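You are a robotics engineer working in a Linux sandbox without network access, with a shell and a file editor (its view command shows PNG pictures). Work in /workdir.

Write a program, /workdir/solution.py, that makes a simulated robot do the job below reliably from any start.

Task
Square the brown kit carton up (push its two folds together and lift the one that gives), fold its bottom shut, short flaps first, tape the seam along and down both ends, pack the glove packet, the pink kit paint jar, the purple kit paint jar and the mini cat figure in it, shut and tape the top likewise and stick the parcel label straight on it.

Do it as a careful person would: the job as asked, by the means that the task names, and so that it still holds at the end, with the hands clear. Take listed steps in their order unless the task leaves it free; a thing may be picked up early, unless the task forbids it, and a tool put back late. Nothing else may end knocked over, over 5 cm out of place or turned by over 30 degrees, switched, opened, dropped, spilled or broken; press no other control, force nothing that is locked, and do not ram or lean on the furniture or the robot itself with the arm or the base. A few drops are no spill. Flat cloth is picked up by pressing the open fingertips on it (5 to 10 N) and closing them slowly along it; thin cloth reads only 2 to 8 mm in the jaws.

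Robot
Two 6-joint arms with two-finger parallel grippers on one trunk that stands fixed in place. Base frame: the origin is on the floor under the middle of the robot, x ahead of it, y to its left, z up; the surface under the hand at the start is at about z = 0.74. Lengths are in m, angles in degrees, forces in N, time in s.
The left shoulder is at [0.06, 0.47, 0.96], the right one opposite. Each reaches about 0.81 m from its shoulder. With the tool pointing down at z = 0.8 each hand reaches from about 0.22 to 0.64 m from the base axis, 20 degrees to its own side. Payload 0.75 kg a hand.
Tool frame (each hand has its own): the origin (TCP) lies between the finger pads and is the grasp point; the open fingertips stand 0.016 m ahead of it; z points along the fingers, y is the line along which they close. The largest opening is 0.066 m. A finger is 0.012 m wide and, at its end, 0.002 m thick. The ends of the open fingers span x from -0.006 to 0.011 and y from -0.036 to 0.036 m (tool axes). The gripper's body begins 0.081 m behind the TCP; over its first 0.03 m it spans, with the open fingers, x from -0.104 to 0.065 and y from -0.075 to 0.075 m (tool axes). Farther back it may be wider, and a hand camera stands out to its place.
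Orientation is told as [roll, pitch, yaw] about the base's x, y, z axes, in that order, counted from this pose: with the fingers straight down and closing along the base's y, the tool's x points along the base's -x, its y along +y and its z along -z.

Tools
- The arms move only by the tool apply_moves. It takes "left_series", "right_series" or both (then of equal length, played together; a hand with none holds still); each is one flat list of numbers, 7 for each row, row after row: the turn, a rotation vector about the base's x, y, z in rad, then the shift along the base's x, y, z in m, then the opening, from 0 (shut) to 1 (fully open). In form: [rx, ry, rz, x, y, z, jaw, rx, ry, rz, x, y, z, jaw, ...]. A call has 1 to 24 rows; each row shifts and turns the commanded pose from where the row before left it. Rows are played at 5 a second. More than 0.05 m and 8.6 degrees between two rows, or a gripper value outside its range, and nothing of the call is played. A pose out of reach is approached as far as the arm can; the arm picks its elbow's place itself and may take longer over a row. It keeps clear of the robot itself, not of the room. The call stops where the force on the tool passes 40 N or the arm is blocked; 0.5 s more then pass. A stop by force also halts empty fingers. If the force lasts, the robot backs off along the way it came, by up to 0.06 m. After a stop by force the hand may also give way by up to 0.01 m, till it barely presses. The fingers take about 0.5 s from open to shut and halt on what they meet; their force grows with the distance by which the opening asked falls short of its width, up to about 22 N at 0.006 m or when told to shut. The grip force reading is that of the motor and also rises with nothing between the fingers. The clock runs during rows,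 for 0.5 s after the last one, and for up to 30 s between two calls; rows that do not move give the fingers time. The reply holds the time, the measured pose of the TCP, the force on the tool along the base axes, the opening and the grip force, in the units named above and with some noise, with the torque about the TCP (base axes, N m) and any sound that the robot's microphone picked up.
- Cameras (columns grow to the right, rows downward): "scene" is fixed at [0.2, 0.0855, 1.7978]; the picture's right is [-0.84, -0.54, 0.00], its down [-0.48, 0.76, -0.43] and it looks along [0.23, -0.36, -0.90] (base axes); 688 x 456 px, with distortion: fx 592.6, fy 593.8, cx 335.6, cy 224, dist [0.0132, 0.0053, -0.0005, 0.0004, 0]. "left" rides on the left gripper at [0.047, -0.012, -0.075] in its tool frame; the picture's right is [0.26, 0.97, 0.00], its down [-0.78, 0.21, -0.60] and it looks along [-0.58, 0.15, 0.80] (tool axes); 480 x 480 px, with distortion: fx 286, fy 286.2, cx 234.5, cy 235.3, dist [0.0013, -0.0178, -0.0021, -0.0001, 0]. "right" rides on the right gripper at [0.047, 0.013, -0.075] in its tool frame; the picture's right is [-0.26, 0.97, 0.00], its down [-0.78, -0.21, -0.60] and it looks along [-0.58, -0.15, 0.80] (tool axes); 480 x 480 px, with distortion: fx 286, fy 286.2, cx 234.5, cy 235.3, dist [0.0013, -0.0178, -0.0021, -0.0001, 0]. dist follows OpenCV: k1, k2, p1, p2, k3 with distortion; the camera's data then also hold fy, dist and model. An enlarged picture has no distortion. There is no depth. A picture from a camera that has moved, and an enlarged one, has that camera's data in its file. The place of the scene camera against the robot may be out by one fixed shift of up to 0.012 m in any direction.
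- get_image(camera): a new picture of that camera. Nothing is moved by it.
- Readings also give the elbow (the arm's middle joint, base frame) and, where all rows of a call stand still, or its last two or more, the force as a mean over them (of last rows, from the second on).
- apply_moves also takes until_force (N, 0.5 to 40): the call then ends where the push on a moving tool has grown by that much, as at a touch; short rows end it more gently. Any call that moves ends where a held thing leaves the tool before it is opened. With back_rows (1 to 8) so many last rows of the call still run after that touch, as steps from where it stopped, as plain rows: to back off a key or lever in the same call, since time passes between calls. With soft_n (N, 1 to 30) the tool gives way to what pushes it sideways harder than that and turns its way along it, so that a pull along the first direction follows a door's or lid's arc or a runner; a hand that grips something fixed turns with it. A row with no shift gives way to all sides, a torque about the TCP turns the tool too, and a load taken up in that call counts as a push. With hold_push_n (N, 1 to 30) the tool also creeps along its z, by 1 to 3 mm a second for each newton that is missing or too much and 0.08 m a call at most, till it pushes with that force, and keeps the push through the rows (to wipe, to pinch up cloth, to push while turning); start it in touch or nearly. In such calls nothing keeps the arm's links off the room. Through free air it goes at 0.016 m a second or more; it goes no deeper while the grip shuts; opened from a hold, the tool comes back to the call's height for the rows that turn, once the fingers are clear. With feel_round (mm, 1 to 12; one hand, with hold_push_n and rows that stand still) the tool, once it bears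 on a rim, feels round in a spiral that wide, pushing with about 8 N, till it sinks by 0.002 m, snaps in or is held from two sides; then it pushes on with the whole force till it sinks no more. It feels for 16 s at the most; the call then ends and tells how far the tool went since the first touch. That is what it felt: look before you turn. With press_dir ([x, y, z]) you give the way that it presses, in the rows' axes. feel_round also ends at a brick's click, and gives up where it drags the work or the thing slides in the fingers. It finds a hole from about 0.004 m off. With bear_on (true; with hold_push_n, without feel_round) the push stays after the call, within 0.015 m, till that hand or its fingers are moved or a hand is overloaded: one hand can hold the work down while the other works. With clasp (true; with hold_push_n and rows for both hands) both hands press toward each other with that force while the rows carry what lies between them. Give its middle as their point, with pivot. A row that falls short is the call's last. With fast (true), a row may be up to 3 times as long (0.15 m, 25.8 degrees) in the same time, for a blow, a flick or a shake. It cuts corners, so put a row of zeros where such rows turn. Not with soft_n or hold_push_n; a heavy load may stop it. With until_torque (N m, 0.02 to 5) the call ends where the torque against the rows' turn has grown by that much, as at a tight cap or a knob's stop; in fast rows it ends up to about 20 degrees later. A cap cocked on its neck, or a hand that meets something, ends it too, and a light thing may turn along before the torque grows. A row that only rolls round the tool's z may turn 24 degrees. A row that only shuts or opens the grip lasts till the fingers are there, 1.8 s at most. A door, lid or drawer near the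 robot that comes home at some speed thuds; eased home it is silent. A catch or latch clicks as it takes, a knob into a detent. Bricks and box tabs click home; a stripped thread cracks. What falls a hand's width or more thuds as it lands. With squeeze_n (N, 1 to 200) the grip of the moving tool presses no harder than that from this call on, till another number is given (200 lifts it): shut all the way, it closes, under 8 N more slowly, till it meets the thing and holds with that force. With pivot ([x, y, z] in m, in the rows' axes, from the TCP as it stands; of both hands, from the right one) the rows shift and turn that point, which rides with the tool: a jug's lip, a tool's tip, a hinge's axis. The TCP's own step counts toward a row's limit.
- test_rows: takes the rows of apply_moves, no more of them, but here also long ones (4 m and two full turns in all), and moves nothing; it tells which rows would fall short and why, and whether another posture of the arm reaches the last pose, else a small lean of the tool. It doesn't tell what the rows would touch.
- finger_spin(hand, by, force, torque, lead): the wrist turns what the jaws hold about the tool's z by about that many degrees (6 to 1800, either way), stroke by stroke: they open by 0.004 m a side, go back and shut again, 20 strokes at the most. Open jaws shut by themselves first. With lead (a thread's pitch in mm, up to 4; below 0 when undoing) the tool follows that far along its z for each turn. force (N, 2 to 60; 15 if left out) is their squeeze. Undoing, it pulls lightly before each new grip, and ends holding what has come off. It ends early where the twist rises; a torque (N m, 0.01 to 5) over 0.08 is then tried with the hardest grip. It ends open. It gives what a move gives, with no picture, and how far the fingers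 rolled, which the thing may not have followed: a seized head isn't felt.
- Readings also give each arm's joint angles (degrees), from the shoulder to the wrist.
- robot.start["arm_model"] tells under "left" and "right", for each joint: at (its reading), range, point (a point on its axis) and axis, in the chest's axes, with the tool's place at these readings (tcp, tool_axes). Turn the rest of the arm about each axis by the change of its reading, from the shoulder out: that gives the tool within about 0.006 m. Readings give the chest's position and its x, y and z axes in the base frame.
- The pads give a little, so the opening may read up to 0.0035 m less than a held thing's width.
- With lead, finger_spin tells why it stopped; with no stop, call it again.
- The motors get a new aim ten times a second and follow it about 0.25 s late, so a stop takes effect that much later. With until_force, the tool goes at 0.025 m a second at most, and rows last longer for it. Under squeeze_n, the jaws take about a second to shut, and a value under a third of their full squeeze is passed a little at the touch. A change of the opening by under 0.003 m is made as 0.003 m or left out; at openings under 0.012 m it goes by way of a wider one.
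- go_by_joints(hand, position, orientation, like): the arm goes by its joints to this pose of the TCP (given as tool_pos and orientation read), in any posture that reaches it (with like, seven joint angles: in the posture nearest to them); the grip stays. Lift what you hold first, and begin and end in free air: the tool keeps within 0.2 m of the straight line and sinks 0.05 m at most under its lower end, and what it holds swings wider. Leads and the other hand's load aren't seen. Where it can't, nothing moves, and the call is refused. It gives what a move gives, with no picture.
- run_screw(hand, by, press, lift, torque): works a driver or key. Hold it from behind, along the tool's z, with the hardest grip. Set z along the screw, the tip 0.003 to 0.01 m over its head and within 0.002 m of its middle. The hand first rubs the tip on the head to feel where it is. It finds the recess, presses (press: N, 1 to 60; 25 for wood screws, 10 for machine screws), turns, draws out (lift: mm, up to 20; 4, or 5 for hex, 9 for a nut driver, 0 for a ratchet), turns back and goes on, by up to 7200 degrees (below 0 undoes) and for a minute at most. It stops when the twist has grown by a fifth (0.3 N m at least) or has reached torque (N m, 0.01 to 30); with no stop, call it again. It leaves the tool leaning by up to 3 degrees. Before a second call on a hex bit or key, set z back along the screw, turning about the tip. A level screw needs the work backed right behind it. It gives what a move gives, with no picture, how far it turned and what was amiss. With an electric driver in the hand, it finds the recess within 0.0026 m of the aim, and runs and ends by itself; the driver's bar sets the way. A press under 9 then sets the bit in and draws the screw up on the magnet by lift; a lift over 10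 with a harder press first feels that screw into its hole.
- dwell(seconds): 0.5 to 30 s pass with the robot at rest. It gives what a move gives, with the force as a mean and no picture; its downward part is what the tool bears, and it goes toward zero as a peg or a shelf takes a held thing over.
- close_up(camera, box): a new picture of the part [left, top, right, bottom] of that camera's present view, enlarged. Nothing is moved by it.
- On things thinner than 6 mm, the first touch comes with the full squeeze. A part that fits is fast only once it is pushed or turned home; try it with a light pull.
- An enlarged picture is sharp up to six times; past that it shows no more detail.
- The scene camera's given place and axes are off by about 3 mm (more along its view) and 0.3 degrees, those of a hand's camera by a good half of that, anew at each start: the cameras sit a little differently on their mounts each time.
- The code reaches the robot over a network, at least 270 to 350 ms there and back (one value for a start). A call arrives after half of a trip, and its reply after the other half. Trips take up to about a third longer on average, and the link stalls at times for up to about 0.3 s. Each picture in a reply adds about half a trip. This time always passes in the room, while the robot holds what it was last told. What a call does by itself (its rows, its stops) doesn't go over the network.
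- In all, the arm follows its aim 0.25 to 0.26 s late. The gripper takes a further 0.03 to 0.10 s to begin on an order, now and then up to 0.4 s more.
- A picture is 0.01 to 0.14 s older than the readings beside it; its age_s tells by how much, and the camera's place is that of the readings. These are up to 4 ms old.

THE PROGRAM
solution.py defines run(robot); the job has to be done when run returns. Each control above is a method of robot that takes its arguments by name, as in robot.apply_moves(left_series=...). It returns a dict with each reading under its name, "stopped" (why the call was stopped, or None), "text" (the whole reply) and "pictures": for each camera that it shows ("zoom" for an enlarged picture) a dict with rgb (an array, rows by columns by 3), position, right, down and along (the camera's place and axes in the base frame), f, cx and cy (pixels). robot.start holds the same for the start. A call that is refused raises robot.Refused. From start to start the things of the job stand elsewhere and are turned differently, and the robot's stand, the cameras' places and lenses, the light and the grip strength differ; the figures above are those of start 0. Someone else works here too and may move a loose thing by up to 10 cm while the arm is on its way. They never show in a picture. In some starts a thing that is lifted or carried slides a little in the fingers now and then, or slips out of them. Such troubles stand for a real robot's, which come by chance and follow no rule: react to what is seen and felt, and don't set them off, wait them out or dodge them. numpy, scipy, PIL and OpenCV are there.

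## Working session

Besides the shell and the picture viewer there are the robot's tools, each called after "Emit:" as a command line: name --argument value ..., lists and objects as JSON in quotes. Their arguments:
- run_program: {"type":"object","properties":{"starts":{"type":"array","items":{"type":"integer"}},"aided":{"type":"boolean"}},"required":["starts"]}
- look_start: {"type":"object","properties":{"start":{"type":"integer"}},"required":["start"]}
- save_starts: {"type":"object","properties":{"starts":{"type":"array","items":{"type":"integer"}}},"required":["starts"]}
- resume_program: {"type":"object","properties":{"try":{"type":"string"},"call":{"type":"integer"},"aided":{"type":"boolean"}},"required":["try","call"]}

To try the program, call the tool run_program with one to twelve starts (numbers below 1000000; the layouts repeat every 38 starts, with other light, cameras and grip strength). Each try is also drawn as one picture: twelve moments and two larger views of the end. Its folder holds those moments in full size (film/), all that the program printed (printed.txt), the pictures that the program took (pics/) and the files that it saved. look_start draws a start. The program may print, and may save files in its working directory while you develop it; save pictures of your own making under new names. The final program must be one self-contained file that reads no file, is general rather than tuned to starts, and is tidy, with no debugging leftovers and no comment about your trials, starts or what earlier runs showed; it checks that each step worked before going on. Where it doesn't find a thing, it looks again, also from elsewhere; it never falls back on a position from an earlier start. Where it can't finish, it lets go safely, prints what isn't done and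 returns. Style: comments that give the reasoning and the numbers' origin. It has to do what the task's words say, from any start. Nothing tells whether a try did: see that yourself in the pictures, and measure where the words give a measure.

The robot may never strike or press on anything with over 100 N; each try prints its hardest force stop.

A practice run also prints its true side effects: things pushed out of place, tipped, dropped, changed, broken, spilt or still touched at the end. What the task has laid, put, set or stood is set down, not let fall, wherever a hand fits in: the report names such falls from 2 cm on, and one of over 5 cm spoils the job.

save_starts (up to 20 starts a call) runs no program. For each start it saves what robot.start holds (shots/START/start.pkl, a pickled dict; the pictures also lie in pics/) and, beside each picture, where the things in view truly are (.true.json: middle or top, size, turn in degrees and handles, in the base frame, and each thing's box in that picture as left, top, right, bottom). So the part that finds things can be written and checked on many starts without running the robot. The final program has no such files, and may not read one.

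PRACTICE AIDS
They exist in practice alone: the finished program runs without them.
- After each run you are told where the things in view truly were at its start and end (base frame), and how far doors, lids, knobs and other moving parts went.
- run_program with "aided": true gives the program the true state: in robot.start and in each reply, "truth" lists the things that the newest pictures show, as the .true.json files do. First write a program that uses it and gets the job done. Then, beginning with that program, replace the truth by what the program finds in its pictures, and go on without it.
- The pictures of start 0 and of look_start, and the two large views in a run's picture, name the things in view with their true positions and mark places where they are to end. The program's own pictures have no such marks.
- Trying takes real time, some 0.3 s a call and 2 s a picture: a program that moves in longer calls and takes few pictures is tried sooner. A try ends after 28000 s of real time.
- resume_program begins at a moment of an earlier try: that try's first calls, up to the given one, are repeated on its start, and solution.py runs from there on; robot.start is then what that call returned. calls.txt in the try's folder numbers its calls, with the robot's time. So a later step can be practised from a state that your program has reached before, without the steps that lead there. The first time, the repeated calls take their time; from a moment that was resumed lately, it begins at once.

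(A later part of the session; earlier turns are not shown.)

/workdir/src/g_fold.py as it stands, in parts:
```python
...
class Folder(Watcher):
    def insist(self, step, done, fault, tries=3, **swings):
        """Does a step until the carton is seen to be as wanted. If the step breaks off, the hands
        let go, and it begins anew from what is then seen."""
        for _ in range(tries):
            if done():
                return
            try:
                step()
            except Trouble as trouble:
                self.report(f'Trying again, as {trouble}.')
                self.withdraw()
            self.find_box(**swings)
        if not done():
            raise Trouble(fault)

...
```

Emit:
run_program --starts '[0,2,5,7,9,12,18,20,21,26]' --aided true

```text
start 0: the program crashed; ended at 106 s after 52 calls; force stops 0; side effects: pk gloves was dropped, not set down; glove packet was let fall 7 cm into its place; picture: runs/120_start0/film.png
truly, at the start (base frame, m): brown kit carton middle [0.394, -0.225, 0.742], turned -93.0 degrees; glove packet middle [0.366, 0.15, 0.753], turned -45.0 degrees; brown kit carton inside top [0.349, -0.222, 0.818], turned -93.0 degrees; kit paint jar middle [0.597, -0.104, 0.765], turned -164.0 degrees; kit paint jar middle [0.449, 0.024, 0.765], turned -121.0 degrees; mini cat figure middle [0.365, -0.004, 0.778], turned 121.0 degrees; parcel label middle [0.599, 0.048, 0.815], turned -102.0 degrees; brown kit carton left bottom flap middle [0.311, -0.185, 0.748], turned to 0.0 degrees (shut 90.0, open 0.0); brown kit carton left wall middle [0.396, -0.19, 0.748], turned to 2.0 degrees (shut 90.0, open 0.0); label feeder middle [0.624, 0.043, 0.777], turned -102.0 degrees; brown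 kit carton front bottom flap middle [0.305, -0.22, 0.742], turned to 0.0 degrees (shut 90.0, open 0.0); brown kit carton left top flap middle [0.481, -0.194, 0.748], turned to 0.0 degrees (shut 90.0, open 0.0); brown kit carton back bottom flap middle [0.297, -0.369, 0.751], turned to 0.0 degrees (shut 90.0, open 0.0); brown kit carton back wall middle [0.386, -0.374, 0.751], turned to 178.0 degrees (shut 90.0, open 0.0); brown kit carton front top flap middle [0.483, -0.23, 0.742], turned to 0.0 degrees (shut 90.0, open 0.0); brown kit carton back top flap middle [0.474, -0.379, 0.751], turned to 0.0 degrees (shut 90.0, open 0.0)
truly, at the end (base frame, m): brown kit carton middle [0.394, -0.225, 0.742], turned -93.0 degrees; glove packet middle [0.361, 0.234, 0.753], turned -34.0 degrees; brown kit carton inside top [0.349, -0.222, 0.818], turned -93.0 degrees; kit paint jar middle [0.597, -0.104, 0.765], turned -164.0 degrees; kit paint jar middle [0.449, 0.024, 0.765], turned -121.0 degrees; mini cat figure middle [0.365, -0.004, 0.778], turned 121.0 degrees; parcel label middle [0.599, 0.048, 0.815], turned -102.0 degrees; brown kit carton back bottom flap middle [0.297, -0.369, 0.751], turned to 0.0 degrees (shut 90.0, open 0.0); brown kit carton back wall middle [0.386, -0.374, 0.751], turned to 178.0 degrees (shut 90.0, open 0.0); brown kit carton back top flap middle [0.474, -0.379, 0.751], turned to 0.0 degrees (shut 90.0, open 0.0); red tape gun middle [0.413, -0.595, 0.769], turned 12.0 degrees; brown kit carton front bottom flap middle [0.305, -0.22, 0.742], turned to 0.0 degrees (shut 90.0, open 0.0); brown kit carton left bottom flap middle [0.311, -0.185, 0.748], turned to 0.0 degrees (shut 90.0, open 0.0); brown kit carton left wall middle [0.396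, -0.19, 0.748], turned to 2.0 degrees (shut 90.0, open 0.0); brown kit carton front top flap middle [0.483, -0.23, 0.742], turned to 0.0 degrees (shut 90.0, open 0.0); brown kit carton left top flap middle [0.481, -0.194, 0.748], turned to 0.0 degrees (shut 90.0, open 0.0)
truly, parts that move: brown kit carton left bottom flap turns from 90 (shut) to 0 (open) degrees: 0 at the start, 0 to 0 on the way, 0 at the end; brown kit carton left wall turns from 90 (shut) to 0 (open) degrees: 2 at the start, 2 to 2 on the way, 2 at the end; brown kit carton front bottom flap turns from 90 (shut) to 0 (open) degrees: 0 at the start, 0 to 0 on the way, 0 at the end; brown kit carton left top flap turns from 90 (shut) to 0 (open) degrees: 0 at the start, 0 to 0 on the way, 0 at the end; brown kit carton back bottom flap turns from 90 (shut) to 0 (open) degrees: 0 at the start, 0 to 0 on the way, 0 at the end; brown kit carton back wall turns from 90 (shut) to 0 (open) degrees: 178 at the start, 178 to 178 on the way, 178 at the end; brown kit carton front top flap turns from 90 (shut) to 0 (open) degrees: 0 at the start, 0 to 0 on the way, 0 at the end; brown kit carton back top flap turns from 90 (shut) to 0 (open) degrees: 0 at the start, 0 to 0 on the way, 0 at the end
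Traceback (most recent call last):
  File "solution.py", line 2754, in run
    b.clear_table([])
    ~~~~~~~~~~~~~^^^^
  File "solution.py", line 1766, in clear_table
    self.carry(side, name, plan)
    ~~~~~~~~~~^^^^^^^^^^^^^^^^^^
  File "solution.py", line 2673, in carry
    r=TOPCLASS.carry(s,side,name,plan,*a); (not r or s.verbose==1) and log(s.n,'carry',side,name[:4],r,mm(plan[2][:3,3]),'lean',round(np.degrees(np.arccos(min(1,-plan[0][2,2]))))); return r
  File "solution.py", line 1729, in carry
    self.find_again(name)
    ~~~~~~~~~~~~~~~^^^^^^
  File "solution.py", line 2748, in find_again
    TOPCLASS.find_again(s,name); K=s.places[name]
    ~~~~~~~~~~~~~~~~~~~^^^^^^^^
  File "solution.py", line 1186, in find_again
    matches, views = [self.look_closer(name, self.places[name][:3, 3])], []
                      ~~~~~~~~~~~~~~~~^^^^^^^^^^^^^^^^^^^^^^^^^^^^^^^^
  File "solution.py", line 1180, in look_closer
    views = [self.look_down(near, 0.15)] + self.look_round(side, [((*eye[:2], 1.05), near[:2], roll) for eye, roll in eyes])
             ~~~~~~~~~~~~~~^^^^^^^^^^^^
  File "solution.py", line 1081, in look_down
    return self.view(self.call('close_up', camera='scene', box=corners.astype(int).ravel().tolist())['pictures']['zoom'])
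                     ~~~~~~~~~^^^^^^^^^^^^^^^^^^^^^^^^^^^^^^^^^^^^^^^^^^^^^^^^^^^^^^^^^^^^^^^^^^^^^^
  File "solution.py", line 2633, in call
    r=TOPCLASS.call(s,name,**k); s.n+=1; s.t=r.get('t',s.t); s.note(r); s.last=r
  File "solution.py", line 364, in call
    reply = getattr(self.robot, name)(**arguments)
Refused: the box must be [left, top, right, bottom]

start 2: the program ran to its end; ended at 408 s after 196 calls; force stops 0; side effects: pk cat on the floor; picture: runs/120_start2/film.png
truly, at the start (base frame, m): brown kit carton middle [0.441, -0.138, 0.742], turned -67.0 degrees; glove packet middle [0.371, 0.073, 0.753], turned -167.0 degrees; brown kit carton inside top [0.4, -0.155, 0.818], turned -67.0 degrees; kit paint jar middle [0.451, 0.357, 0.765], turned 67.0 degrees; kit paint jar middle [0.526, 0.165, 0.765], turned 108.0 degrees; mini cat figure middle [0.541, 0.087, 0.778], turned 166.0 degrees; parcel label middle [0.653, 0.187, 0.815], turned -104.0 degrees; brown kit carton left bottom flap middle [0.349, -0.139, 0.748], turned to 0.0 degrees (shut 90.0, open 0.0); brown kit carton front bottom flap middle [0.359, -0.173, 0.742], turned to 0.0 degrees (shut 90.0, open 0.0); brown kit carton left wall middle [0.427, -0.106, 0.748], turned to 2.0 degrees (shut 90.0, open 0.0); brown kit carton back bottom flap middle [0.418, -0.311, 0.751], turned to 0.0 degrees (shut 90.0, open 0.0); brown kit carton left top flap middle [0.505, -0.072, 0.748], turned to 0.0 degrees (shut 90.0, open 0.0); brown kit carton front top flap middle [0.523, -0.103, 0.742], turned to 0.0 degrees (shut 90.0, open 0.0); brown kit carton back wall middle [0.5, -0.276, 0.751], turned to 178.0 degrees (shut 90.0, open 0.0); brown kit carton back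 top flap middle [0.582, -0.241, 0.751], turned to 0.0 degrees (shut 90.0, open 0.0); label feeder middle [0.678, 0.18, 0.777], turned -104.0 degrees
truly, at the end (base frame, m): brown kit carton middle [0.441, -0.138, 0.742], turned -67.0 degrees; glove packet middle [0.558, 0.448, 0.753], turned 180.0 degrees; brown kit carton inside top [0.4, -0.155, 0.818], turned -67.0 degrees; kit paint jar middle [0.451, 0.357, 0.765], turned 67.0 degrees; kit paint jar middle [0.374, 0.449, 0.765], turned 149.0 degrees; parcel label middle [0.653, 0.187, 0.815], turned -104.0 degrees; brown kit carton back bottom flap middle [0.419, -0.311, 0.752], turned to -1.0 degrees (shut 90.0, open 0.0); brown kit carton back wall middle [0.5, -0.276, 0.751], turned to 178.0 degrees (shut 90.0, open 0.0); brown kit carton front bottom flap middle [0.36, -0.173, 0.742], turned to 0.0 degrees (shut 90.0, open 0.0); brown kit carton left bottom flap middle [0.349, -0.139, 0.748], turned to 0.3 degrees (shut 90.0, open 0.0); red tape gun middle [0.389, -0.088, 0.778], turned -154.0 degrees; brown kit carton back top flap middle [0.582, -0.24, 0.751], turned to 0.4 degrees (shut 90.0, open 0.0); brown kit carton left wall middle [0.427, -0.106, 0.748], turned to 2.0 degrees (shut 90.0, open 0.0)
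truly, parts that move: brown kit carton left bottom flap turns from 90 (shut) to 0 (open) degrees: 0 at the start, 0 to 0.3 on the way, 0.3 at the end; brown kit carton front bottom flap turns from 90 (shut) to 0 (open) degrees: 0 at the start, 0 to 0 on the way, 0 at the end; brown kit carton left wall turns from 90 (shut) to 0 (open) degrees: 2 at the start, 2 to 2 on the way, 2 at the end; brown kit carton back bottom flap turns from 90 (shut) to 0 (open) degrees: 0 at the start, -1 to 0 on the way, -1 at the end; brown kit carton left top flap turns from 90 (shut) to 0 (open) degrees: 0 at the start, 0 to 0 on the way, 0 at the end; brown kit carton front top flap turns from 90 (shut) to 0 (open) degrees: 0 at the start, 0 to 0.2 on the way, 0.2 at the end; brown kit carton back wall turns from 90 (shut) to 0 (open) degrees: 178 at the start, 178 to 178 on the way, 178 at the end; brown kit carton back top flap turns from 90 (shut) to 0 (open) degrees: 0 at the start, 0 to 0.4 on the way, 0.4 at the end

start 5: the program ran to its end; ended at 899 s after 446 calls; force stops 0; side effects: none; picture: runs/120_start5/film.png
truly, at the start (base frame, m): brown kit carton middle [0.424, -0.156, 0.742], turned -90.0 degrees; glove packet middle [0.295, 0.053, 0.753], turned 60.0 degrees; brown kit carton inside top [0.379, -0.155, 0.818], turned -90.0 degrees; kit paint jar middle [0.433, 0.094, 0.765], turned -130.0 degrees; kit paint jar middle [0.581, -0.019, 0.765], turned 121.0 degrees; mini cat figure middle [0.489, 0.275, 0.778], turned 71.0 degrees; parcel label middle [0.6, 0.133, 0.815], turned -95.0 degrees; brown kit carton back bottom flap middle [0.335, -0.305, 0.751], turned to 0.0 degrees (shut 90.0, open 0.0); brown kit carton front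 bottom flap middle [0.335, -0.155, 0.742], turned to 0.0 degrees (shut 90.0, open 0.0); brown kit carton back wall middle [0.424, -0.305, 0.751], turned to 178.0 degrees (shut 90.0, open 0.0); brown kit carton left bottom flap middle [0.339, -0.12, 0.748], turned to 0.0 degrees (shut 90.0, open 0.0); brown kit carton left wall middle [0.424, -0.12, 0.748], turned to 2.0 degrees (shut 90.0, open 0.0); brown kit carton back top flap middle [0.512, -0.306, 0.751], turned to 0.0 degrees (shut 90.0, open 0.0); brown kit carton front top flap middle [0.513, -0.156, 0.742], turned to 0.0 degrees (shut 90.0, open 0.0); brown kit carton left top flap middle [0.509, -0.121, 0.748], turned to 0.0 degrees (shut 90.0, open 0.0)
truly, at the end (base frame, m): brown kit carton middle [0.422, -0.156, 0.742], turned -89.0 degrees; glove packet middle [0.44, 0.402, 0.753], turned -180.0 degrees; brown kit carton inside top [0.377, -0.157, 0.819], turned -89.0 degrees; kit paint jar middle [0.331, 0.428, 0.765], turned -100.0 degrees; kit paint jar middle [0.562, 0.431, 0.765], turned 89.0 degrees; mini cat figure middle [0.502, 0.32, 0.778], turned -33.0 degrees; parcel label middle [0.6, 0.133, 0.815], turned -95.0 degrees; brown kit carton back bottom flap middle [0.336, -0.307, 0.751], turned to 0.1 degrees (shut 90.0, open 0.0); brown kit carton back wall middle [0.424, -0.306, 0.751], turned to 178.0 degrees (shut 90.0, open 0.0); red tape gun middle [0.471, -0.26, 0.782], turned 162.0 degrees; brown kit carton back top flap middle [0.513, -0.304, 0.751], turned to 0.4 degrees (shut 90.0, open 0.0); brown kit carton front bottom flap middle [0.333, -0.157, 0.742], turned to 0.0 degrees (shut 90.0, open 0.0); brown kit carton left bottom flap middle [0.337, -0.122, 0.748], turned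 to 0.2 degrees (shut 90.0, open 0.0); brown kit carton left wall middle [0.421, -0.121, 0.748], turned to 2.0 degrees (shut 90.0, open 0.0); brown kit carton front top flap middle [0.511, -0.154, 0.742], turned to 0.4 degrees (shut 90.0, open 0.0)
truly, parts that move: brown kit carton back bottom flap turns from 90 (shut) to 0 (open) degrees: 0 at the start, 0 to 0.1 on the way, 0.1 at the end; brown kit carton front bottom flap turns from 90 (shut) to 0 (open) degrees: 0 at the start, 0 to 0 on the way, 0 at the end; brown kit carton back wall turns from 90 (shut) to 0 (open) degrees: 178 at the start, 178 to 178 on the way, 178 at the end; brown kit carton left bottom flap turns from 90 (shut) to 0 (open) degrees: 0 at the start, 0 to 0.2 on the way, 0.2 at the end; brown kit carton left wall turns from 90 (shut) to 0 (open) degrees: 2 at the start, 2 to 2 on the way, 2 at the end; brown kit carton back top flap turns from 90 (shut) to 0 (open) degrees: 0 at the start, 0 to 0.4 on the way, 0.4 at the end; brown kit carton front top flap turns from 90 (shut) to 0 (open) degrees: 0 at the start, 0 to 0.6 on the way, 0.4 at the end; brown kit carton left top flap turns from 90 (shut) to 0 (open) degrees: 0 at the start, -0.5 to 0 on the way, -0.3 at the end

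start 7: the program ran to its end; ended at 761 s after 445 calls; force stops 0; side effects: none; picture: runs/120_start7/film.png
truly, at the start (base frame, m): brown kit carton middle [0.417, -0.251, 0.742], turned -78.0 degrees; glove packet middle [0.494, -0.038, 0.753], turned 94.0 degrees; brown kit carton inside top [0.374, -0.26, 0.818], turned -78.0 degrees; kit paint jar middle [0.52, 0.164, 0.765], turned -27.0 degrees; kit paint jar middle [0.619, -0.094, 0.765], turned -123.0 degrees; mini cat figure middle [0.375, 0.024, 0.778], turned 122.0 degrees; parcel label middle [0.617, 0.068, 0.815], turned -84.0 degrees; brown kit carton left wall middle [0.41, -0.217, 0.748], turned to 2.0 degrees (shut 90.0, open 0.0); brown kit carton left bottom flap middle [0.327, -0.234, 0.748], turned to 0.0 degrees (shut 90.0, open 0.0); brown kit carton front bottom flap middle [0.33, -0.269, 0.742], turned to 0.0 degrees (shut 90.0, open 0.0); brown kit carton back wall middle [0.448, -0.398, 0.751], turned to 178.0 degrees (shut 90.0, open 0.0); brown kit carton back bottom flap middle [0.361, -0.416, 0.751], turned to 0.0 degrees (shut 90.0, open 0.0); brown kit carton left top flap middle [0.493, -0.199, 0.748], turned to 0.0 degrees (shut 90.0, open 0.0); brown kit carton front top flap middle [0.504, -0.233, 0.742], turned to 0.0 degrees (shut 90.0, open 0.0); brown kit carton back top flap middle [0.535, -0.38, 0.751], turned to 0.0 degrees (shut 90.0, open 0.0); red tape gun middle [0.487, -0.636, 0.769], turned -10.0 degrees
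truly, at the end (base frame, m): brown kit carton middle [0.415, -0.252, 0.742], turned -78.0 degrees; glove packet middle [0.597, 0.348, 0.753], turned -151.0 degrees; brown kit carton inside top [0.372, -0.262, 0.818], turned -78.0 degrees; kit paint jar middle [0.454, 0.301, 0.765], turned 37.0 degrees; mini cat figure middle [0.348, 0.298, 0.778], turned 122.0 degrees; parcel label middle [0.617, 0.068, 0.815], turned -84.0 degrees; brown kit carton back bottom flap middle [0.361, -0.418, 0.751], turned to -0.0 degrees (shut 90.0, open 0.0); brown kit carton front bottom flap middle [0.328, -0.271, 0.742], turned to 0.5 degrees (shut 90.0, open 0.0); brown kit carton back wall middle [0.448, -0.398, 0.751], turned to 178.0 degrees (shut 90.0, open 0.0); brown kit carton left bottom flap middle [0.325, -0.236, 0.748], turned to -0.1 degrees (shut 90.0, open 0.0); brown kit carton left wall middle [0.408, -0.218, 0.748], turned to 2.0 degrees (shut 90.0, open 0.0); brown kit carton back top flap middle [0.534, -0.379, 0.751], turned to 0.0 degrees (shut 90.0, open 0.0); red tape gun middle [0.508, -0.225, 0.78], turned 108.0 degrees; brown kit carton front top flap middle [0.502, -0.233, 0.742], turned to -0.0 degrees (shut 90.0, open 0.0); brown kit carton left top flap middle [0.491, -0.199, 0.748], turned to 0.4 degrees (shut 90.0, open 0.0)
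truly, parts that move: brown kit carton left wall turns from 90 (shut) to 0 (open) degrees: 2 at the start, 2 to 2 on the way, 2 at the end; brown kit carton left bottom flap turns from 90 (shut) to 0 (open) degrees: 0 at the start, -0.1 to 0 on the way, -0.1 at the end; brown kit carton front bottom flap turns from 90 (shut) to 0 (open) degrees: 0 at the start, 0 to 0.5 on the way, 0.5 at the end; brown kit carton back wall turns from 90 (shut) to 0 (open) degrees: 178 at the start, 178 to 178 on the way, 178 at the end; brown kit carton back bottom flap turns from 90 (shut) to 0 (open) degrees: 0 at the start, 0 to 0 on the way, -0 at the end; brown kit carton left top flap turns from 90 (shut) to 0 (open) degrees: 0 at the start, 0 to 0.5 on the way, 0.4 at the end; brown kit carton front top flap turns from 90 (shut) to 0 (open) degrees: 0 at the start, 0 to 0 on the way, -0 at the end; brown kit carton back top flap turns from 90 (shut) to 0 (open) degrees: 0 at the start, 0 to 0 on the way, 0 at the end

start 9: the program ran to its end; ended at 377 s after 192 calls; force stops 0; side effects: none; picture: runs/120_start9/film.png
truly, at the start (base frame, m): brown kit carton middle [0.443, -0.163, 0.742], turned -105.0 degrees; glove packet middle [0.293, 0.053, 0.753], turned -111.0 degrees; brown kit carton inside top [0.4, -0.151, 0.818], turned -105.0 degrees; kit paint jar middle [0.363, 0.148, 0.765], turned 179.0 degrees; kit paint jar middle [0.454, 0.163, 0.765], turned -75.0 degrees; mini cat figure middle [0.407, 0.045, 0.778], turned 51.0 degrees; parcel label middle [0.558, 0.132, 0.815], turned -62.0 degrees; brown kit carton front bottom flap middle [0.357, -0.14, 0.742], turned to 0.0 degrees (shut 90.0, open 0.0); brown kit carton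 left bottom flap middle [0.37, -0.107, 0.748], turned to 0.0 degrees (shut 90.0, open 0.0); brown kit carton left wall middle [0.452, -0.129, 0.748], turned to 2.0 degrees (shut 90.0, open 0.0); brown kit carton back bottom flap middle [0.318, -0.285, 0.751], turned to 0.0 degrees (shut 90.0, open 0.0); brown kit carton back wall middle [0.404, -0.308, 0.751], turned to 178.0 degrees (shut 90.0, open 0.0); brown kit carton left top flap middle [0.534, -0.151, 0.748], turned to 0.0 degrees (shut 90.0, open 0.0); brown kit carton front top flap middle [0.528, -0.186, 0.742], turned to 0.0 degrees (shut 90.0, open 0.0); brown kit carton back top flap middle [0.49, -0.331, 0.751], turned to 0.0 degrees (shut 90.0, open 0.0); label feeder middle [0.581, 0.144, 0.777], turned -62.0 degrees
truly, at the end (base frame, m): brown kit carton middle [0.444, -0.162, 0.742], turned -105.0 degrees; glove packet middle [0.518, 0.408, 0.753], turned 1.0 degrees; brown kit carton inside top [0.401, -0.151, 0.818], turned -105.0 degrees; kit paint jar middle [0.408, 0.429, 0.765], turned -142.0 degrees; kit paint jar middle [0.321, 0.429, 0.765], turned -56.0 degrees; mini cat figure middle [0.313, 0.347, 0.778], turned 50.0 degrees; parcel label middle [0.558, 0.132, 0.815], turned -62.0 degrees; brown kit carton right bottom flap middle [0.313, -0.318, 0.744], turned to 0.0 degrees (shut 90.0, open 0.0); brown kit carton back bottom flap middle [0.319, -0.284, 0.751], turned to 0.3 degrees (shut 90.0, open 0.0); brown kit carton back wall middle [0.404, -0.307, 0.751], turned to 178.0 degrees (shut 90.0, open 0.0); red tape gun middle [0.445, -0.207, 0.782], turned 169.0 degrees; brown kit carton back top flap middle [0.49, -0.33, 0.751], turned to 0.2 degrees (shut 90.0, open 0.0);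 brown kit carton front bottom flap middle [0.358, -0.139, 0.742], turned to 0.1 degrees (shut 90.0, open 0.0); label feeder middle [0.581, 0.144, 0.777], turned -62.0 degrees; brown kit carton left bottom flap middle [0.371, -0.106, 0.748], turned to 0.3 degrees (shut 90.0, open 0.0); brown kit carton left wall middle [0.453, -0.128, 0.748], turned to 2.0 degrees (shut 90.0, open 0.0)
truly, parts that move: brown kit carton front bottom flap turns from 90 (shut) to 0 (open) degrees: 0 at the start, 0 to 0.1 on the way, 0.1 at the end; brown kit carton left bottom flap turns from 90 (shut) to 0 (open) degrees: 0 at the start, 0 to 0.3 on the way, 0.3 at the end; brown kit carton left wall turns from 90 (shut) to 0 (open) degrees: 2 at the start, 2 to 2 on the way, 2 at the end; brown kit carton back bottom flap turns from 90 (shut) to 0 (open) degrees: 0 at the start, -0.1 to 0.3 on the way, 0.3 at the end; brown kit carton back wall turns from 90 (shut) to 0 (open) degrees: 178 at the start, 178 to 178 on the way, 178 at the end; brown kit carton left top flap turns from 90 (shut) to 0 (open) degrees: 0 at the start, 0 to 0.1 on the way, 0.1 at the end; brown kit carton front top flap turns from 90 (shut) to 0 (open) degrees: 0 at the start, 0 to 0.3 on the way, 0.3 at the end; brown kit carton back top flap turns from 90 (shut) to 0 (open) degrees: 0 at the start, 0 to 0.4 on the way, 0.2 at the end

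start 12: the program ran to its end; ended at 819 s after 467 calls; force stops 0; side effects: pk cat was dropped, not set down; mini cat figure was let fall 8 cm into its place; picture: runs/120_start12/film.png
truly, at the start (base frame, m): glove packet middle [0.447, 0.049, 0.753], turned 79.0 degrees; brown kit carton inside top [0.407, -0.143, 0.818], turned -103.0 degrees; kit paint jar middle [0.326, 0.16, 0.765], turned -100.0 degrees; kit paint jar middle [0.396, 0.249, 0.765], turned 69.0 degrees; mini cat figure middle [0.53, 0.012, 0.778], turned -90.0 degrees; parcel label middle [0.614, 0.107, 0.815], turned -86.0 degrees; brown kit carton left bottom flap middle [0.375, -0.1, 0.748], turned to 0.0 degrees (shut 90.0, open 0.0); brown kit carton front bottom flap middle [0.364, -0.133, 0.742], turned to 0.0 degrees (shut 90.0, open 0.0); brown kit carton back bottom flap middle [0.331, -0.279, 0.751], turned to 0.0 degrees (shut 90.0, open 0.0); brown kit carton left wall middle [0.458, -0.119, 0.748], turned to 2.0 degrees (shut 90.0, open 0.0); brown kit carton back wall middle [0.417, -0.299, 0.751], turned to 178.0 degrees (shut 90.0, open 0.0); brown kit carton left top flap middle [0.541, -0.137, 0.748], turned to 0.0 degrees (shut 90.0, open 0.0); brown kit carton front top flap middle [0.537, -0.172, 0.742], turned to 0.0 degrees (shut 90.0, open 0.0); label feeder middle [0.64, 0.109, 0.777], turned -86.0 degrees
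truly, at the end (base frame, m): brown kit carton middle [0.445, -0.153, 0.742], turned -103.0 degrees; glove packet middle [0.48, 0.356, 0.753], turned -180.0 degrees; brown kit carton inside top [0.402, -0.144, 0.818], turned -103.0 degrees; kit paint jar middle [0.371, 0.379, 0.765], turned -59.0 degrees; kit paint jar middle [0.396, 0.249, 0.765], turned 69.0 degrees; mini cat figure middle [0.397, 0.06, 0.778], turned 107.0 degrees; parcel label middle [0.614, 0.107, 0.815], turned -86.0 degrees; brown kit carton right bottom flap middle [0.322, -0.315, 0.744], turned to 0.1 degrees (shut 90.0, open 0.0); brown kit carton back bottom flap middle [0.326, -0.28, 0.751], turned to 0.2 degrees (shut 90.0, open 0.0); brown kit carton back wall middle [0.412, -0.3, 0.751], turned to 178.0 degrees (shut 90.0, open 0.0); brown kit carton back top flap middle [0.499, -0.319, 0.751], turned to 0.5 degrees (shut 90.0, open 0.0); red tape gun middle [0.539, -0.249, 0.781], turned 122.0 degrees; brown kit carton front bottom flap middle [0.358, -0.134, 0.742], turned to 0.2 degrees (shut 90.0, open 0.0); brown kit carton left bottom flap middle [0.37, -0.1, 0.748], turned to 0.1 degrees (shut 90.0, open 0.0); brown kit carton left wall middle [0.453, -0.119, 0.748], turned to 2.0 degrees (shut 90.0, open 0.0)
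truly, parts that move: brown kit carton left bottom flap turns from 90 (shut) to 0 (open) degrees: 0 at the start, 0 to 0.1 on the way, 0.1 at the end; brown kit carton front bottom flap turns from 90 (shut) to 0 (open) degrees: 0 at the start, 0 to 0.3 on the way, 0.2 at the end; brown kit carton back bottom flap turns from 90 (shut) to 0 (open) degrees: 0 at the start, 0 to 0.2 on the way, 0.2 at the end; brown kit carton left wall turns from 90 (shut) to 0 (open) degrees: 2 at the start, 2 to 2 on the way, 2 at the end; brown kit carton back wall turns from 90 (shut) to 0 (open) degrees: 178 at the start, 178 to 178 on the way, 178 at the end; brown kit carton left top flap turns from 90 (shut) to 0 (open) degrees: 0 at the start, 0 to 0.4 on the way, 0.4 at the end; brown kit carton front top flap turns from 90 (shut) to 0 (open) degrees: 0 at the start, 0 to 0.4 on the way, -0 at the end; brown kit carton back top flap turns from 90 (shut) to 0 (open) degrees: 0 at the start, 0 to 1.2 on the way, 0.5 at the end

start 18: the program ran to its end; ended at 1056 s after 568 calls; force stops 0; side effects: none; picture: runs/120_start18/film.png
truly, at the start (base frame, m): brown kit carton middle [0.472, -0.206, 0.742], turned -78.0 degrees; glove packet middle [0.349, 0.324, 0.753], turned -36.0 degrees; brown kit carton inside top [0.428, -0.215, 0.818], turned -78.0 degrees; kit paint jar middle [0.342, 0.198, 0.765], turned 164.0 degrees; kit paint jar middle [0.354, -0.02, 0.765], turned 60.0 degrees; mini cat figure middle [0.475, 0.011, 0.778], turned 127.0 degrees; parcel label middle [0.574, 0.144, 0.815], turned -88.0 degrees; label feeder middle [0.6, 0.146, 0.777], turned -88.0 degrees; brown kit carton left bottom flap middle [0.381, -0.19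, 0.748], turned to 0.0 degrees (shut 90.0, open 0.0); brown kit carton front bottom flap middle [0.385, -0.225, 0.742], turned to 0.1 degrees (shut 90.0, open 0.0); brown kit carton left wall middle [0.464, -0.172, 0.748], turned to 2.0 degrees (shut 90.0, open 0.0); brown kit carton back bottom flap middle [0.416, -0.371, 0.751], turned to 0.0 degrees (shut 90.0, open 0.0); brown kit carton left top flap middle [0.547, -0.154, 0.748], turned to 0.0 degrees (shut 90.0, open 0.0); brown kit carton front top flap middle [0.559, -0.188, 0.742], turned to 0.0 degrees (shut 90.0, open 0.0); brown kit carton back wall middle [0.503, -0.353, 0.751], turned to 178.0 degrees (shut 90.0, open 0.0); brown kit carton back top flap middle [0.59, -0.334, 0.751], turned to 0.0 degrees (shut 90.0, open 0.0)
truly, at the end (base frame, m): brown kit carton middle [0.494, -0.203, 0.742], turned -88.0 degrees; glove packet middle [0.349, 0.324, 0.753], turned -36.0 degrees; brown kit carton inside top [0.449, -0.205, 0.818], turned -88.0 degrees; kit paint jar middle [0.342, 0.198, 0.765], turned 164.0 degrees; kit paint jar middle [0.415, 0.425, 0.765], turned 110.0 degrees; mini cat figure middle [0.287, 0.429, 0.778], turned 177.0 degrees; parcel label middle [0.574, 0.144, 0.815], turned -88.0 degrees; brown kit carton back bottom flap middle [0.411, -0.357, 0.751], turned to 0.0 degrees (shut 90.0, open 0.0); brown kit carton back wall middle [0.5, -0.353, 0.751], turned to 178.0 degrees (shut 90.0, open 0.0); brown kit carton front bottom flap middle [0.405, -0.207, 0.742], turned to 0.1 degrees (shut 90.0, open 0.0); red tape gun middle [0.514, -0.245, 0.782], turned 89.0 degrees; brown kit carton left bottom flap middle [0.407, -0.172, 0.748], turned to 0.0 degrees (shut 90.0,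 open 0.0); brown kit carton back top flap middle [0.589, -0.349, 0.751], turned to 0.0 degrees (shut 90.0, open 0.0); label feeder middle [0.6, 0.146, 0.777], turned -88.0 degrees; brown kit carton left wall middle [0.492, -0.168, 0.748], turned to 2.0 degrees (shut 90.0, open 0.0)
truly, parts that move: brown kit carton left bottom flap turns from 90 (shut) to 0 (open) degrees: 0 at the start, 0 to 0 on the way, 0 at the end; brown kit carton front bottom flap turns from 90 (shut) to 0 (open) degrees: 0.1 at the start, 0.1 to 0.1 on the way, 0.1 at the end; brown kit carton left wall turns from 90 (shut) to 0 (open) degrees: 2 at the start, 2 to 2 on the way, 2 at the end; brown kit carton back bottom flap turns from 90 (shut) to 0 (open) degrees: 0 at the start, 0 to 0 on the way, 0 at the end; brown kit carton left top flap turns from 90 (shut) to 0 (open) degrees: 0 at the start, -0.3 to 0 on the way, -0 at the end; brown kit carton front top flap turns from 90 (shut) to 0 (open) degrees: 0 at the start, 0 to 0.7 on the way, 0.4 at the end; brown kit carton back wall turns from 90 (shut) to 0 (open) degrees: 178 at the start, 178 to 178 on the way, 178 at the end; brown kit carton back top flap turns from 90 (shut) to 0 (open) degrees: 0 at the start, 0 to 0 on the way, 0 at the end

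start 20: the program ran to its end; ended at 976 s after 428 calls; force stops 0; side effects: pk cat was dropped, not set down; mini cat figure was let fall 10 cm into its place; picture: runs/120_start20/film.png
truly, at the start (base frame, m): brown kit carton middle [0.464, -0.145, 0.742], turned -104.0 degrees; glove packet middle [0.346, 0.185, 0.753], turned 166.0 degrees; brown kit carton inside top [0.42, -0.134, 0.818], turned -104.0 degrees; kit paint jar middle [0.467, 0.113, 0.765], turned 133.0 degrees; kit paint jar middle [0.564, 0.289, 0.765], turned 110.0 degrees; mini cat figure middle [0.475, 0.025, 0.778], turned 101.0 degrees; parcel label middle [0.63, 0.152, 0.815], turned -70.0 degrees; brown kit carton left bottom flap middle [0.39, -0.09, 0.748], turned to 0.0 degrees (shut 90.0, open 0.0); brown kit carton front bottom flap middle [0.377, -0.123, 0.742], turned to 0.0 degrees (shut 90.0, open 0.0); brown kit carton left wall middle [0.472, -0.11, 0.748], turned to 2.0 degrees (shut 90.0, open 0.0); brown kit carton back bottom flap middle [0.341, -0.268, 0.751], turned to 0.0 degrees (shut 90.0, open 0.0); brown kit carton back wall middle [0.427, -0.29, 0.751], turned to 178.0 degrees (shut 90.0, open 0.0); brown kit carton left top flap middle [0.555, -0.131, 0.748], turned to 0.0 degrees (shut 90.0, open 0.0); brown kit carton front top flap middle [0.55, -0.166, 0.742], turned to 0.0 degrees (shut 90.0, open 0.0); label feeder middle [0.655, 0.161, 0.777], turned -70.0 degrees; brown kit carton back top flap middle [0.514, -0.312, 0.751], turned to 0.0 degrees (shut 90.0, open 0.0)
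truly, at the end (base frame, m): brown kit carton middle [0.45, -0.136, 0.742], turned -106.0 degrees; glove packet middle [0.346, 0.185, 0.753], turned 166.0 degrees; brown kit carton inside top [0.407, -0.124, 0.819], turned -106.0 degrees; kit paint jar middle [0.366, 0.449, 0.765], turned -169.0 degrees; kit paint jar middle [0.564, 0.289, 0.765], turned 110.0 degrees; mini cat figure middle [0.508, -0.006, 0.753], turned 44.0 degrees; parcel label middle [0.63, 0.152, 0.815], turned -70.0 degrees; brown kit carton right bottom flap middle [0.317, -0.291, 0.744], turned to 0.0 degrees (shut 90.0, open 0.0); brown kit carton back bottom flap middle [0.323, -0.256, 0.751], turned to 0.0 degrees (shut 90.0, open 0.0); brown kit carton right wall middle [0.399, -0.314, 0.744], turned to 2.0 degrees (shut 90.0, open 0.0); brown kit carton back wall middle [0.409, -0.28, 0.751], turned to 178.0 degrees (shut 90.0, open 0.0); brown kit carton back top flap middle [0.494, -0.305, 0.751], turned to 0.4 degrees (shut 90.0, open 0.0); brown kit carton front bottom flap middle [0.365, -0.112, 0.742], turned to 0.1 degrees (shut 90.0, open 0.0); red tape gun middle [0.603, -0.23, 0.768], turned -70.0 degrees; brown kit carton left bottom flap middle [0.378, -0.079, 0.748], turned to 0.0 degrees (shut 90.0, open 0.0)
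truly, parts that move: brown kit carton left bottom flap turns from 90 (shut) to 0 (open) degrees: 0 at the start, 0 to 0 on the way, 0 at the end; brown kit carton front bottom flap turns from 90 (shut) to 0 (open) degrees: 0 at the start, 0 to 0.1 on the way, 0.1 at the end; brown kit carton left wall turns from 90 (shut) to 0 (open) degrees: 2 at the start, 2 to 2 on the way, 2 at the end; brown kit carton back bottom flap turns from 90 (shut) to 0 (open) degrees: 0 at the start, 0 to 0 on the way, 0 at the end; brown kit carton back wall turns from 90 (shut) to 0 (open) degrees: 178 at the start, 178 to 178 on the way, 178 at the end; brown kit carton left top flap turns from 90 (shut) to 0 (open) degrees: 0 at the start, 0 to 0.4 on the way, 0.4 at the end; brown kit carton front top flap turns from 90 (shut) to 0 (open) degrees: 0 at the start, -0.1 to 0 on the way, -0.1 at the end; brown kit carton back top flap turns from 90 (shut) to 0 (open) degrees: 0 at the start, 0 to 0.4 on the way, 0.4 at the end

start 21: the program ran to its end; ended at 551 s after 277 calls; force stops 1, the hardest at 48 N; side effects: pk cat was dropped, not set down; mini cat figure was let fall 9 cm into its place; picture: runs/120_start21/film.png
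truly, at the start (base frame, m): brown kit carton middle [0.473, -0.185, 0.742], turned -61.0 degrees; glove packet middle [0.365, 0.209, 0.753], turned -141.0 degrees; brown kit carton inside top [0.434, -0.207, 0.818], turned -61.0 degrees; kit paint jar middle [0.451, 0.105, 0.765], turned -33.0 degrees; kit paint jar middle [0.519, 0.218, 0.765], turned -166.0 degrees; mini cat figure middle [0.413, 0.35, 0.778], turned 113.0 degrees; parcel label middle [0.589, 0.099, 0.815], turned -79.0 degrees; brown kit carton left bottom flap middle [0.382, -0.195, 0.748], turned to 0.0 degrees (shut 90.0, open 0.0); brown kit carton front bottom flap middle [0.396, -0.228, 0.742], turned to 0.0 degrees (shut 90.0, open 0.0); brown kit carton left wall middle [0.456, -0.154, 0.748], turned to 2.0 degrees (shut 90.0, open 0.0); brown kit carton left top flap middle [0.531, -0.113, 0.748], turned to 0.0 degrees (shut 90.0, open 0.0); brown kit carton front top flap middle [0.551, -0.142, 0.742], turned to 0.0 degrees (shut 90.0, open 0.0)
truly, at the end (base frame, m): brown kit carton middle [0.472, -0.186, 0.742], turned -60.0 degrees; glove packet middle [0.365, 0.209, 0.753], turned -141.0 degrees; brown kit carton inside top [0.433, -0.208, 0.818], turned -60.0 degrees; kit paint jar middle [0.325, 0.428, 0.765], turned -12.0 degrees; kit paint jar middle [0.519, 0.218, 0.765], turned -166.0 degrees; mini cat figure middle [0.402, 0.046, 0.778], turned 95.0 degrees; parcel label middle [0.589, 0.099, 0.815], turned -79.0 degrees; brown kit carton back bottom flap middle [0.469, -0.36, 0.751], turned to 0.4 degrees (shut 90.0, open 0.0); red tape gun middle [0.43, -0.577, 0.769], turned 21.0 degrees; brown kit carton front bottom flap middle [0.395, -0.229, 0.742], turned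 to 0.0 degrees (shut 90.0, open 0.0); brown kit carton left bottom flap middle [0.381, -0.197, 0.748], turned to 0.4 degrees (shut 90.0, open 0.0); brown kit carton back wall middle [0.546, -0.316, 0.751], turned to 178.0 degrees (shut 90.0, open 0.0); brown kit carton left wall middle [0.455, -0.155, 0.748], turned to 2.0 degrees (shut 90.0, open 0.0)
truly, parts that move: brown kit carton left bottom flap turns from 90 (shut) to 0 (open) degrees: 0 at the start, 0 to 0.4 on the way, 0.4 at the end; brown kit carton front bottom flap turns from 90 (shut) to 0 (open) degrees: 0 at the start, 0 to 0.1 on the way, 0 at the end; brown kit carton left wall turns from 90 (shut) to 0 (open) degrees: 2 at the start, 2 to 2 on the way, 2 at the end; brown kit carton left top flap turns from 90 (shut) to 0 (open) degrees: 0 at the start, 0 to 0.1 on the way, 0.1 at the end; brown kit carton front top flap turns from 90 (shut) to 0 (open) degrees: 0 at the start, 0 to 0.3 on the way, 0.2 at the end; brown kit carton back bottom flap turns from 90 (shut) to 0 (open) degrees: 0 at the start, 0 to 0.6 on the way, 0.4 at the end; brown kit carton back wall turns from 90 (shut) to 0 (open) degrees: 178 at the start, 178 to 178 on the way, 178 at the end; brown kit carton back top flap turns from 90 (shut) to 0 (open) degrees: 0 at the start, 0 to 0 on the way, -0 at the end

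start 26: the program ran to its end; ended at 482 s after 230 calls; force stops 0; side effects: pk cat was dropped, not set down; picture: runs/120_start26/film.png
truly, at the start (base frame, m): brown kit carton middle [0.446, -0.204, 0.742], turned -93.0 degrees; glove packet middle [0.394, 0.276, 0.753], turned 160.0 degrees; brown kit carton inside top [0.402, -0.202, 0.818], turned -93.0 degrees; kit paint jar middle [0.289, 0.208, 0.765], turned -54.0 degrees; kit paint jar middle [0.497, 0.002, 0.765], turned -1.0 degrees; mini cat figure middle [0.414, -0.057, 0.778], turned 25.0 degrees; parcel label middle [0.544, 0.145, 0.815], turned -90.0 degrees; brown kit carton left bottom flap middle [0.363, -0.165, 0.748], turned to 0.0 degrees (shut 90.0, open 0.0); brown kit carton front bottom flap middle [0.357, -0.2, 0.742], turned to 0.0 degrees (shut 90.0, open 0.0); brown kit carton back bottom flap middle [0.351, -0.35, 0.751], turned to 0.0 degrees (shut 90.0, open 0.0); brown kit carton left wall middle [0.448, -0.169, 0.748], turned to 2.0 degrees (shut 90.0, open 0.0); brown kit carton back wall middle [0.44, -0.354, 0.751], turned to 178.0 degrees (shut 90.0, open 0.0); label feeder middle [0.57, 0.145, 0.777], turned -90.0 degrees; brown kit carton left top flap middle [0.533, -0.173, 0.748], turned to 0.0 degrees (shut 90.0, open 0.0); brown kit carton front top flap middle [0.535, -0.208, 0.742], turned to 0.0 degrees (shut 90.0, open 0.0); brown kit carton back top flap middle [0.528, -0.358, 0.751], turned to 0.0 degrees (shut 90.0, open 0.0)
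truly, at the end (base frame, m): brown kit carton middle [0.45, -0.205, 0.742], turned -94.0 degrees; glove packet middle [0.394, 0.276, 0.753], turned 160.0 degrees; brown kit carton inside top [0.405, -0.202, 0.818], turned -94.0 degrees; kit paint jar middle [0.289, 0.208, 0.765], turned -54.0 degrees; mini cat figure middle [0.181, -0.144, 0.06], turned -102.0 degrees; parcel label middle [0.544, 0.145, 0.815], turned -90.0 degrees; brown kit carton back bottom flap middle [0.352, -0.349, 0.752], turned to -1.3 degrees (shut 90.0, open 0.0); brown kit carton back wall middle [0.44, -0.355, 0.751], turned to 178.0 degrees (shut 90.0, open 0.0); brown kit carton front bottom flap middle [0.361, -0.199, 0.742], turned to -0.0 degrees (shut 90.0, open 0.0); red tape gun middle [0.393, -0.142, 0.778], turned -160.0 degrees; brown kit carton back top flap middle [0.529, -0.36, 0.751], turned to 0.0 degrees (shut 90.0, open 0.0); brown kit carton left bottom flap middle [0.367, -0.165, 0.748], turned to 0.4 degrees (shut 90.0, open 0.0); label feeder middle [0.57, 0.145, 0.777], turned -90.0 degrees; brown kit carton left wall middle [0.452, -0.17, 0.748], turned to 2.0 degrees (shut 90.0, open 0.0); brown kit carton front top flap middle [0.538, -0.211, 0.742], turned to 0.3 degrees (shut 90.0, open 0.0); brown kit carton left top flap middle [0.537, -0.175, 0.748], turned to 0.0 degrees (shut 90.0, open 0.0)
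truly, parts that move: brown kit carton left bottom flap turns from 90 (shut) to 0 (open) degrees: 0 at the start, 0 to 0.4 on the way, 0.4 at the end; brown kit carton front bottom flap turns from 90 (shut) to 0 (open) degrees: 0 at the start, 0 to 0 on the way, -0 at the end; brown kit carton back bottom flap turns from 90 (shut) to 0 (open) degrees: 0 at the start, -1.3 to 0 on the way, -1.3 at the end; brown kit carton left wall turns from 90 (shut) to 0 (open) degrees: 2 at the start, 2 to 2 on the way, 2 at the end; brown kit carton back wall turns from 90 (shut) to 0 (open) degrees: 178 at the start, 178 to 178 on the way, 178 at the end; brown kit carton left top flap turns from 90 (shut) to 0 (open) degrees: 0 at the start, 0 to 0 on the way, 0 at the end; brown kit carton front top flap turns from 90 (shut) to 0 (open) degrees: 0 at the start, 0 to 0.3 on the way, 0.3 at the end; brown kit carton back top flap turns from 90 (shut) to 0 (open) degrees: 0 at the start, 0 to 0 on the way, 0 at the end
```

```bash
cd /workdir; for d in runs/120_start*; do echo "== $(basename $d)"; grep -v '^flat\|insist\|^[0-9]* move_gun' $d/log.txt | sed 's/Trying again, as//; s/cat figure/cat/; s/tape gun/gun/; s/, /,/g' | cut -c1-125 | awk 'NR<=17'; done
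```

```text
== 120_start0
42 !!  row 4 (left ): the held thing left the tool clear_table>carry>travel
== 120_start12
104 !!  ['heard: thud'] grip
117 AGAIN cat [335,189,756] -30 [0.0,-1.0,0.0] true ([336,192,753],153.0,80)
140 cat left lying True ([591,377,753],-169.0,80)
162 cat left up True ([586,367,778],120.0,0)
182 AGAIN cat [388,58,778] 105 [0.0,0.0,1.0] true ([390,60,778],107.0,0)
198 DROP 0.66 [529,-331,894]
211 AGAIN gun [594,-287,769] 93 [0.0,0.0,1.0] true ([590,-289,773],92.0,6)
217 check tape ok [0,4,2]
237 BACK
250 DROP 0.62 [518,-304,899]
263 AGAIN gun [531,-258,769] 119 [0.0,0.0,1.0] true ([528,-260,781],118.0,1)
267 check tape ok [-8,5,2]
276 check tape ok [-5,6,2]
286 check tape ok [-6,6,1]
292 check tape ok [-7,9,2]
304 check tape ok [-8,4,2]
314 check tape ok [-8,4,3]
== 120_start18
106 AGAIN cat [255,31,756] 75 [0.0,-1.0,0.0] true ([254,32,753],-110.0,80)
121 AGAIN cat [256,30,756] 75 [0.0,-1.0,0.0] true ([254,32,753],-110.0,80)
121 check cat  None [3,-2,5]
121 carry left cat  False [508,426,756] lean 0
121 cat left lying False ([254,32,753],-110.0,80)
140 cat left lying True ([506,429,753],-168.0,80)
154 cat left up True ([500,435,778],-178.0,0)
168 !!  ['heard: thud'] grip
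226 AGAIN cat [451,35,756] 120 [0.0,-1.0,0.0] true ([444,36,753],129.0,86)
286 AGAIN cat [451,35,756] 120 [0.0,-1.0,0.0] true ([444,36,753],129.0,86)
286 check cat  None [8,-1,-9]
286 carry left cat  False [451,35,778] lean 35
286 cat left up False ([444,36,753],129.0,86)
300 !!  row 3 (left ): the held thing left the tool carry>pick>shift
314 AGAIN cat [429,44,756] -45 [0.0,-1.0,0.0] true ([429,45,753],137.0,80)
314 carry left cat  False [451,35,778] lean 35
314 cat left up False ([429,45,753],137.0,80)
== 120_start2
91 !!  ['heard: thud'] grip
104 AGAIN cat [393,241,778] 150 [0.0,0.0,1.0] true ([394,241,778],-29.0,0)
118 !!  ['heard: thud'] grip
119 !!  ['heard: thud,thud'] shift
165 AGAIN cat [668,271,778] 180 [0.0,0.0,1.0] true None
180 DROP 0.41 [405,-188,926]
193 AGAIN gun [385,-83,769] -150 [0.0,0.0,1.0] true ([385,-86,778],-154.0,2)
193 RETRY  the right hand cannot reach [ 0.42 -0.05  0.83]. <lambda>>take_gun>travel>travel
194 RETRY  the right hand cannot reach [ 0.42 -0.05  0.83]. <lambda>>take_gun>travel>travel
195 RETRY  the right hand cannot reach [ 0.42 -0.05  0.83]. <lambda>>take_gun>travel>travel
trouble the gun cannot be moved
== 120_start20
75 !!  ['heard: thud'] grip
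84 AGAIN cat [503,-6,756] -135 [0.0,-1.0,0.0] true ([505,-5,753],44.0,86)
no plan
97 !!  ['heard: thud'] grip
99 DROP 0.68 [544,-402,959]
108 AGAIN gun [629,-323,787] 145 [0.3,-0.9,0.0] true ([601,-229,768],-70.0,179)
108 tip
115 AGAIN gun [574,-200,787] -94 [0.3,-0.9,0.0] true None
115 tip
129 AGAIN gun [579,-223,787] -94 [0.3,-0.9,0.0] true ([601,-229,768],-70.0,179)
129 tip
146 AGAIN gun [581,-221,787] -92 [0.3,-0.9,0.0] true ([601,-229,768],-70.0,179)
146 tip
162 AGAIN gun [580,-225,787] -94 [0.3,-0.9,0.0] true ([601,-229,768],-70.0,179)
162 tip
176 AGAIN gun [580,-224,787] -94 [0.3,-0.9,0.0] true ([601,-229,768],-70.0,179)
176 tip
== 120_start21
105 AGAIN cat [721,-58,756] 60 [0.0,-1.0,0.0] true ([403,43,778],95.0,0)
no plan
117 DROP 0.46 [436,-266,906]
130 AGAIN gun [426,-215,769] 169 [0.0,0.0,1.0] true ([423,-219,780],166.0,2)
134 check tape ok [-12,-4,3]
144 check tape ok [-9,-1,3]
167 BACK
179 DROP 0.63 [450,-361,877]
192 AGAIN gun [447,-337,769] 115 [0.0,0.0,1.0] true ([441,-337,781],115.0,1)
196 check tape ok [-6,7,1]
219 BACK
231 DROP 0.63 [446,-369,876]
244 AGAIN gun [452,-332,769] 125 [0.0,0.0,1.0] true ([447,-333,781],124.0,1)
248 check tape ok [-9,4,2]
258 check tape ok [-5,5,1]
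277 BACK
== 120_start26
93 AGAIN cat [391,71,756] -150 [0.0,-1.0,0.0] true ([390,72,754],-144.0,87)
108 AGAIN cat [391,70,756] -150 [0.0,-1.0,0.0] true ([390,72,754],-144.0,87)
108 check cat  None [1,-2,-6]
108 carry left cat  False [448,426,756] lean 0
108 cat left lying False ([390,72,754],-144.0,87)
125 cat left lying True ([443,429,754],15.0,87)
143 cat left up True ([409,432,778],21.0,0)
155 !!  ['heard: thud,thud'] grip
200 AGAIN cat [672,-29,778] 150 [0.0,0.0,1.0] true ([175,-144,60],-102.0,88)
214 DROP 0.41 [411,-232,918]
227 AGAIN gun [389,-138,769] -159 [0.0,0.0,1.0] true ([387,-141,778],-160.0,2)
227 RETRY  the right hand cannot reach [ 0.43 -0.11  0.83]. <lambda>>take_gun>travel>travel
228 RETRY  the right hand cannot reach [ 0.43 -0.11  0.83]. <lambda>>take_gun>travel>travel
229 RETRY  the right hand cannot reach [ 0.43 -0.11  0.83]. <lambda>>take_gun>travel>travel
trouble the gun cannot be moved
== 120_start5
98 !!  ['heard: thud'] grip
173 AGAIN cat [355,191,756] -165 [0.0,-1.0,0.0] true ([354,191,753],9.0,86)
250 AGAIN cat [355,191,756] -165 [0.0,-1.0,0.0] true ([354,191,753],9.0,86)
250 check cat  None [1,0,6]
250 carry left cat  False [355,191,778] lean 45
250 cat left up False ([354,191,753],9.0,86)
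273 cat left up True ([359,198,778],144.0,0)
297 AGAIN cat [495,312,756] 0 [0.0,-1.0,0.0] true ([494,314,754],-5.0,87)
316 cat left up True ([497,318,778],-33.0,0)
329 DROP 0.6 [471,-357,883]
342 AGAIN gun [507,-320,769] 137 [0.0,0.0,1.0] true ([504,-320,780],136.0,2)
346 check tape ok [-9,3,3]
355 check tape ok [-10,5,3]
365 check tape ok [-8,3,2]
374 check tape ok [-9,3,2]
399 BACK
409 !!  row 3 (right ): the held thing left the tool take_gun>shift
== 120_start7
147 !!  ['heard: thud'] grip
159 AGAIN cat [313,128,756] 90 [0.0,-1.0,0.0] true ([312,131,754],90.0,87)
177 cat left up True ([323,301,778],170.0,0)
188 !!  ['heard: thud'] grip
200 AGAIN cat [477,192,756] -75 [0.0,-1.0,0.0] true ([479,193,753],103.0,86)
221 cat left up True ([358,301,778],122.0,0)
236 DROP 0.6 [496,-272,924]
249 AGAIN gun [525,-216,769] 114 [0.0,0.0,1.0] true ([520,-221,780],109.0,2)
254 check tape ok [-4,6,0]
264 check tape ok [-3,6,1]
273 check tape ok [-4,6,1]
282 check tape ok [-3,6,1]
292 check tape ok [-4,6,1]
302 check tape ok [-3,6,1]
312 check tape ok [-4,6,1]
317 RETRY  the gun cannot be picked up. <lambda>>take_gun
324 check tape ok [-4,6,1]
== 120_start9
119 AGAIN cat [316,343,778] -135 [0.0,0.0,1.0] true ([315,344,778],50.0,0)
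119 check cat  None [1,-1,-5]
122 check tape ok [0,-4,0]
131 DROP 0.67 [469,-367,871]
144 AGAIN gun [467,-340,769] 113 [0.0,0.0,1.0] true ([464,-340,780],111.0,2)
148 check tape ok [-8,4,3]
165 BACK
176 DROP 0.48 [449,-271,903]
189 AGAIN gun [447,-209,769] 169 [0.0,0.0,1.0] true ([444,-210,782],169.0,0)
189 RETRY  the right hand cannot reach [ 0.5  -0.2   0.83]. <lambda>>take_gun>travel>travel
190 RETRY  the right hand cannot reach [ 0.5  -0.2   0.83]. <lambda>>take_gun>travel>travel
191 RETRY  the right hand cannot reach [ 0.5  -0.2   0.83]. <lambda>>take_gun>travel>travel
trouble the gun cannot be moved
```

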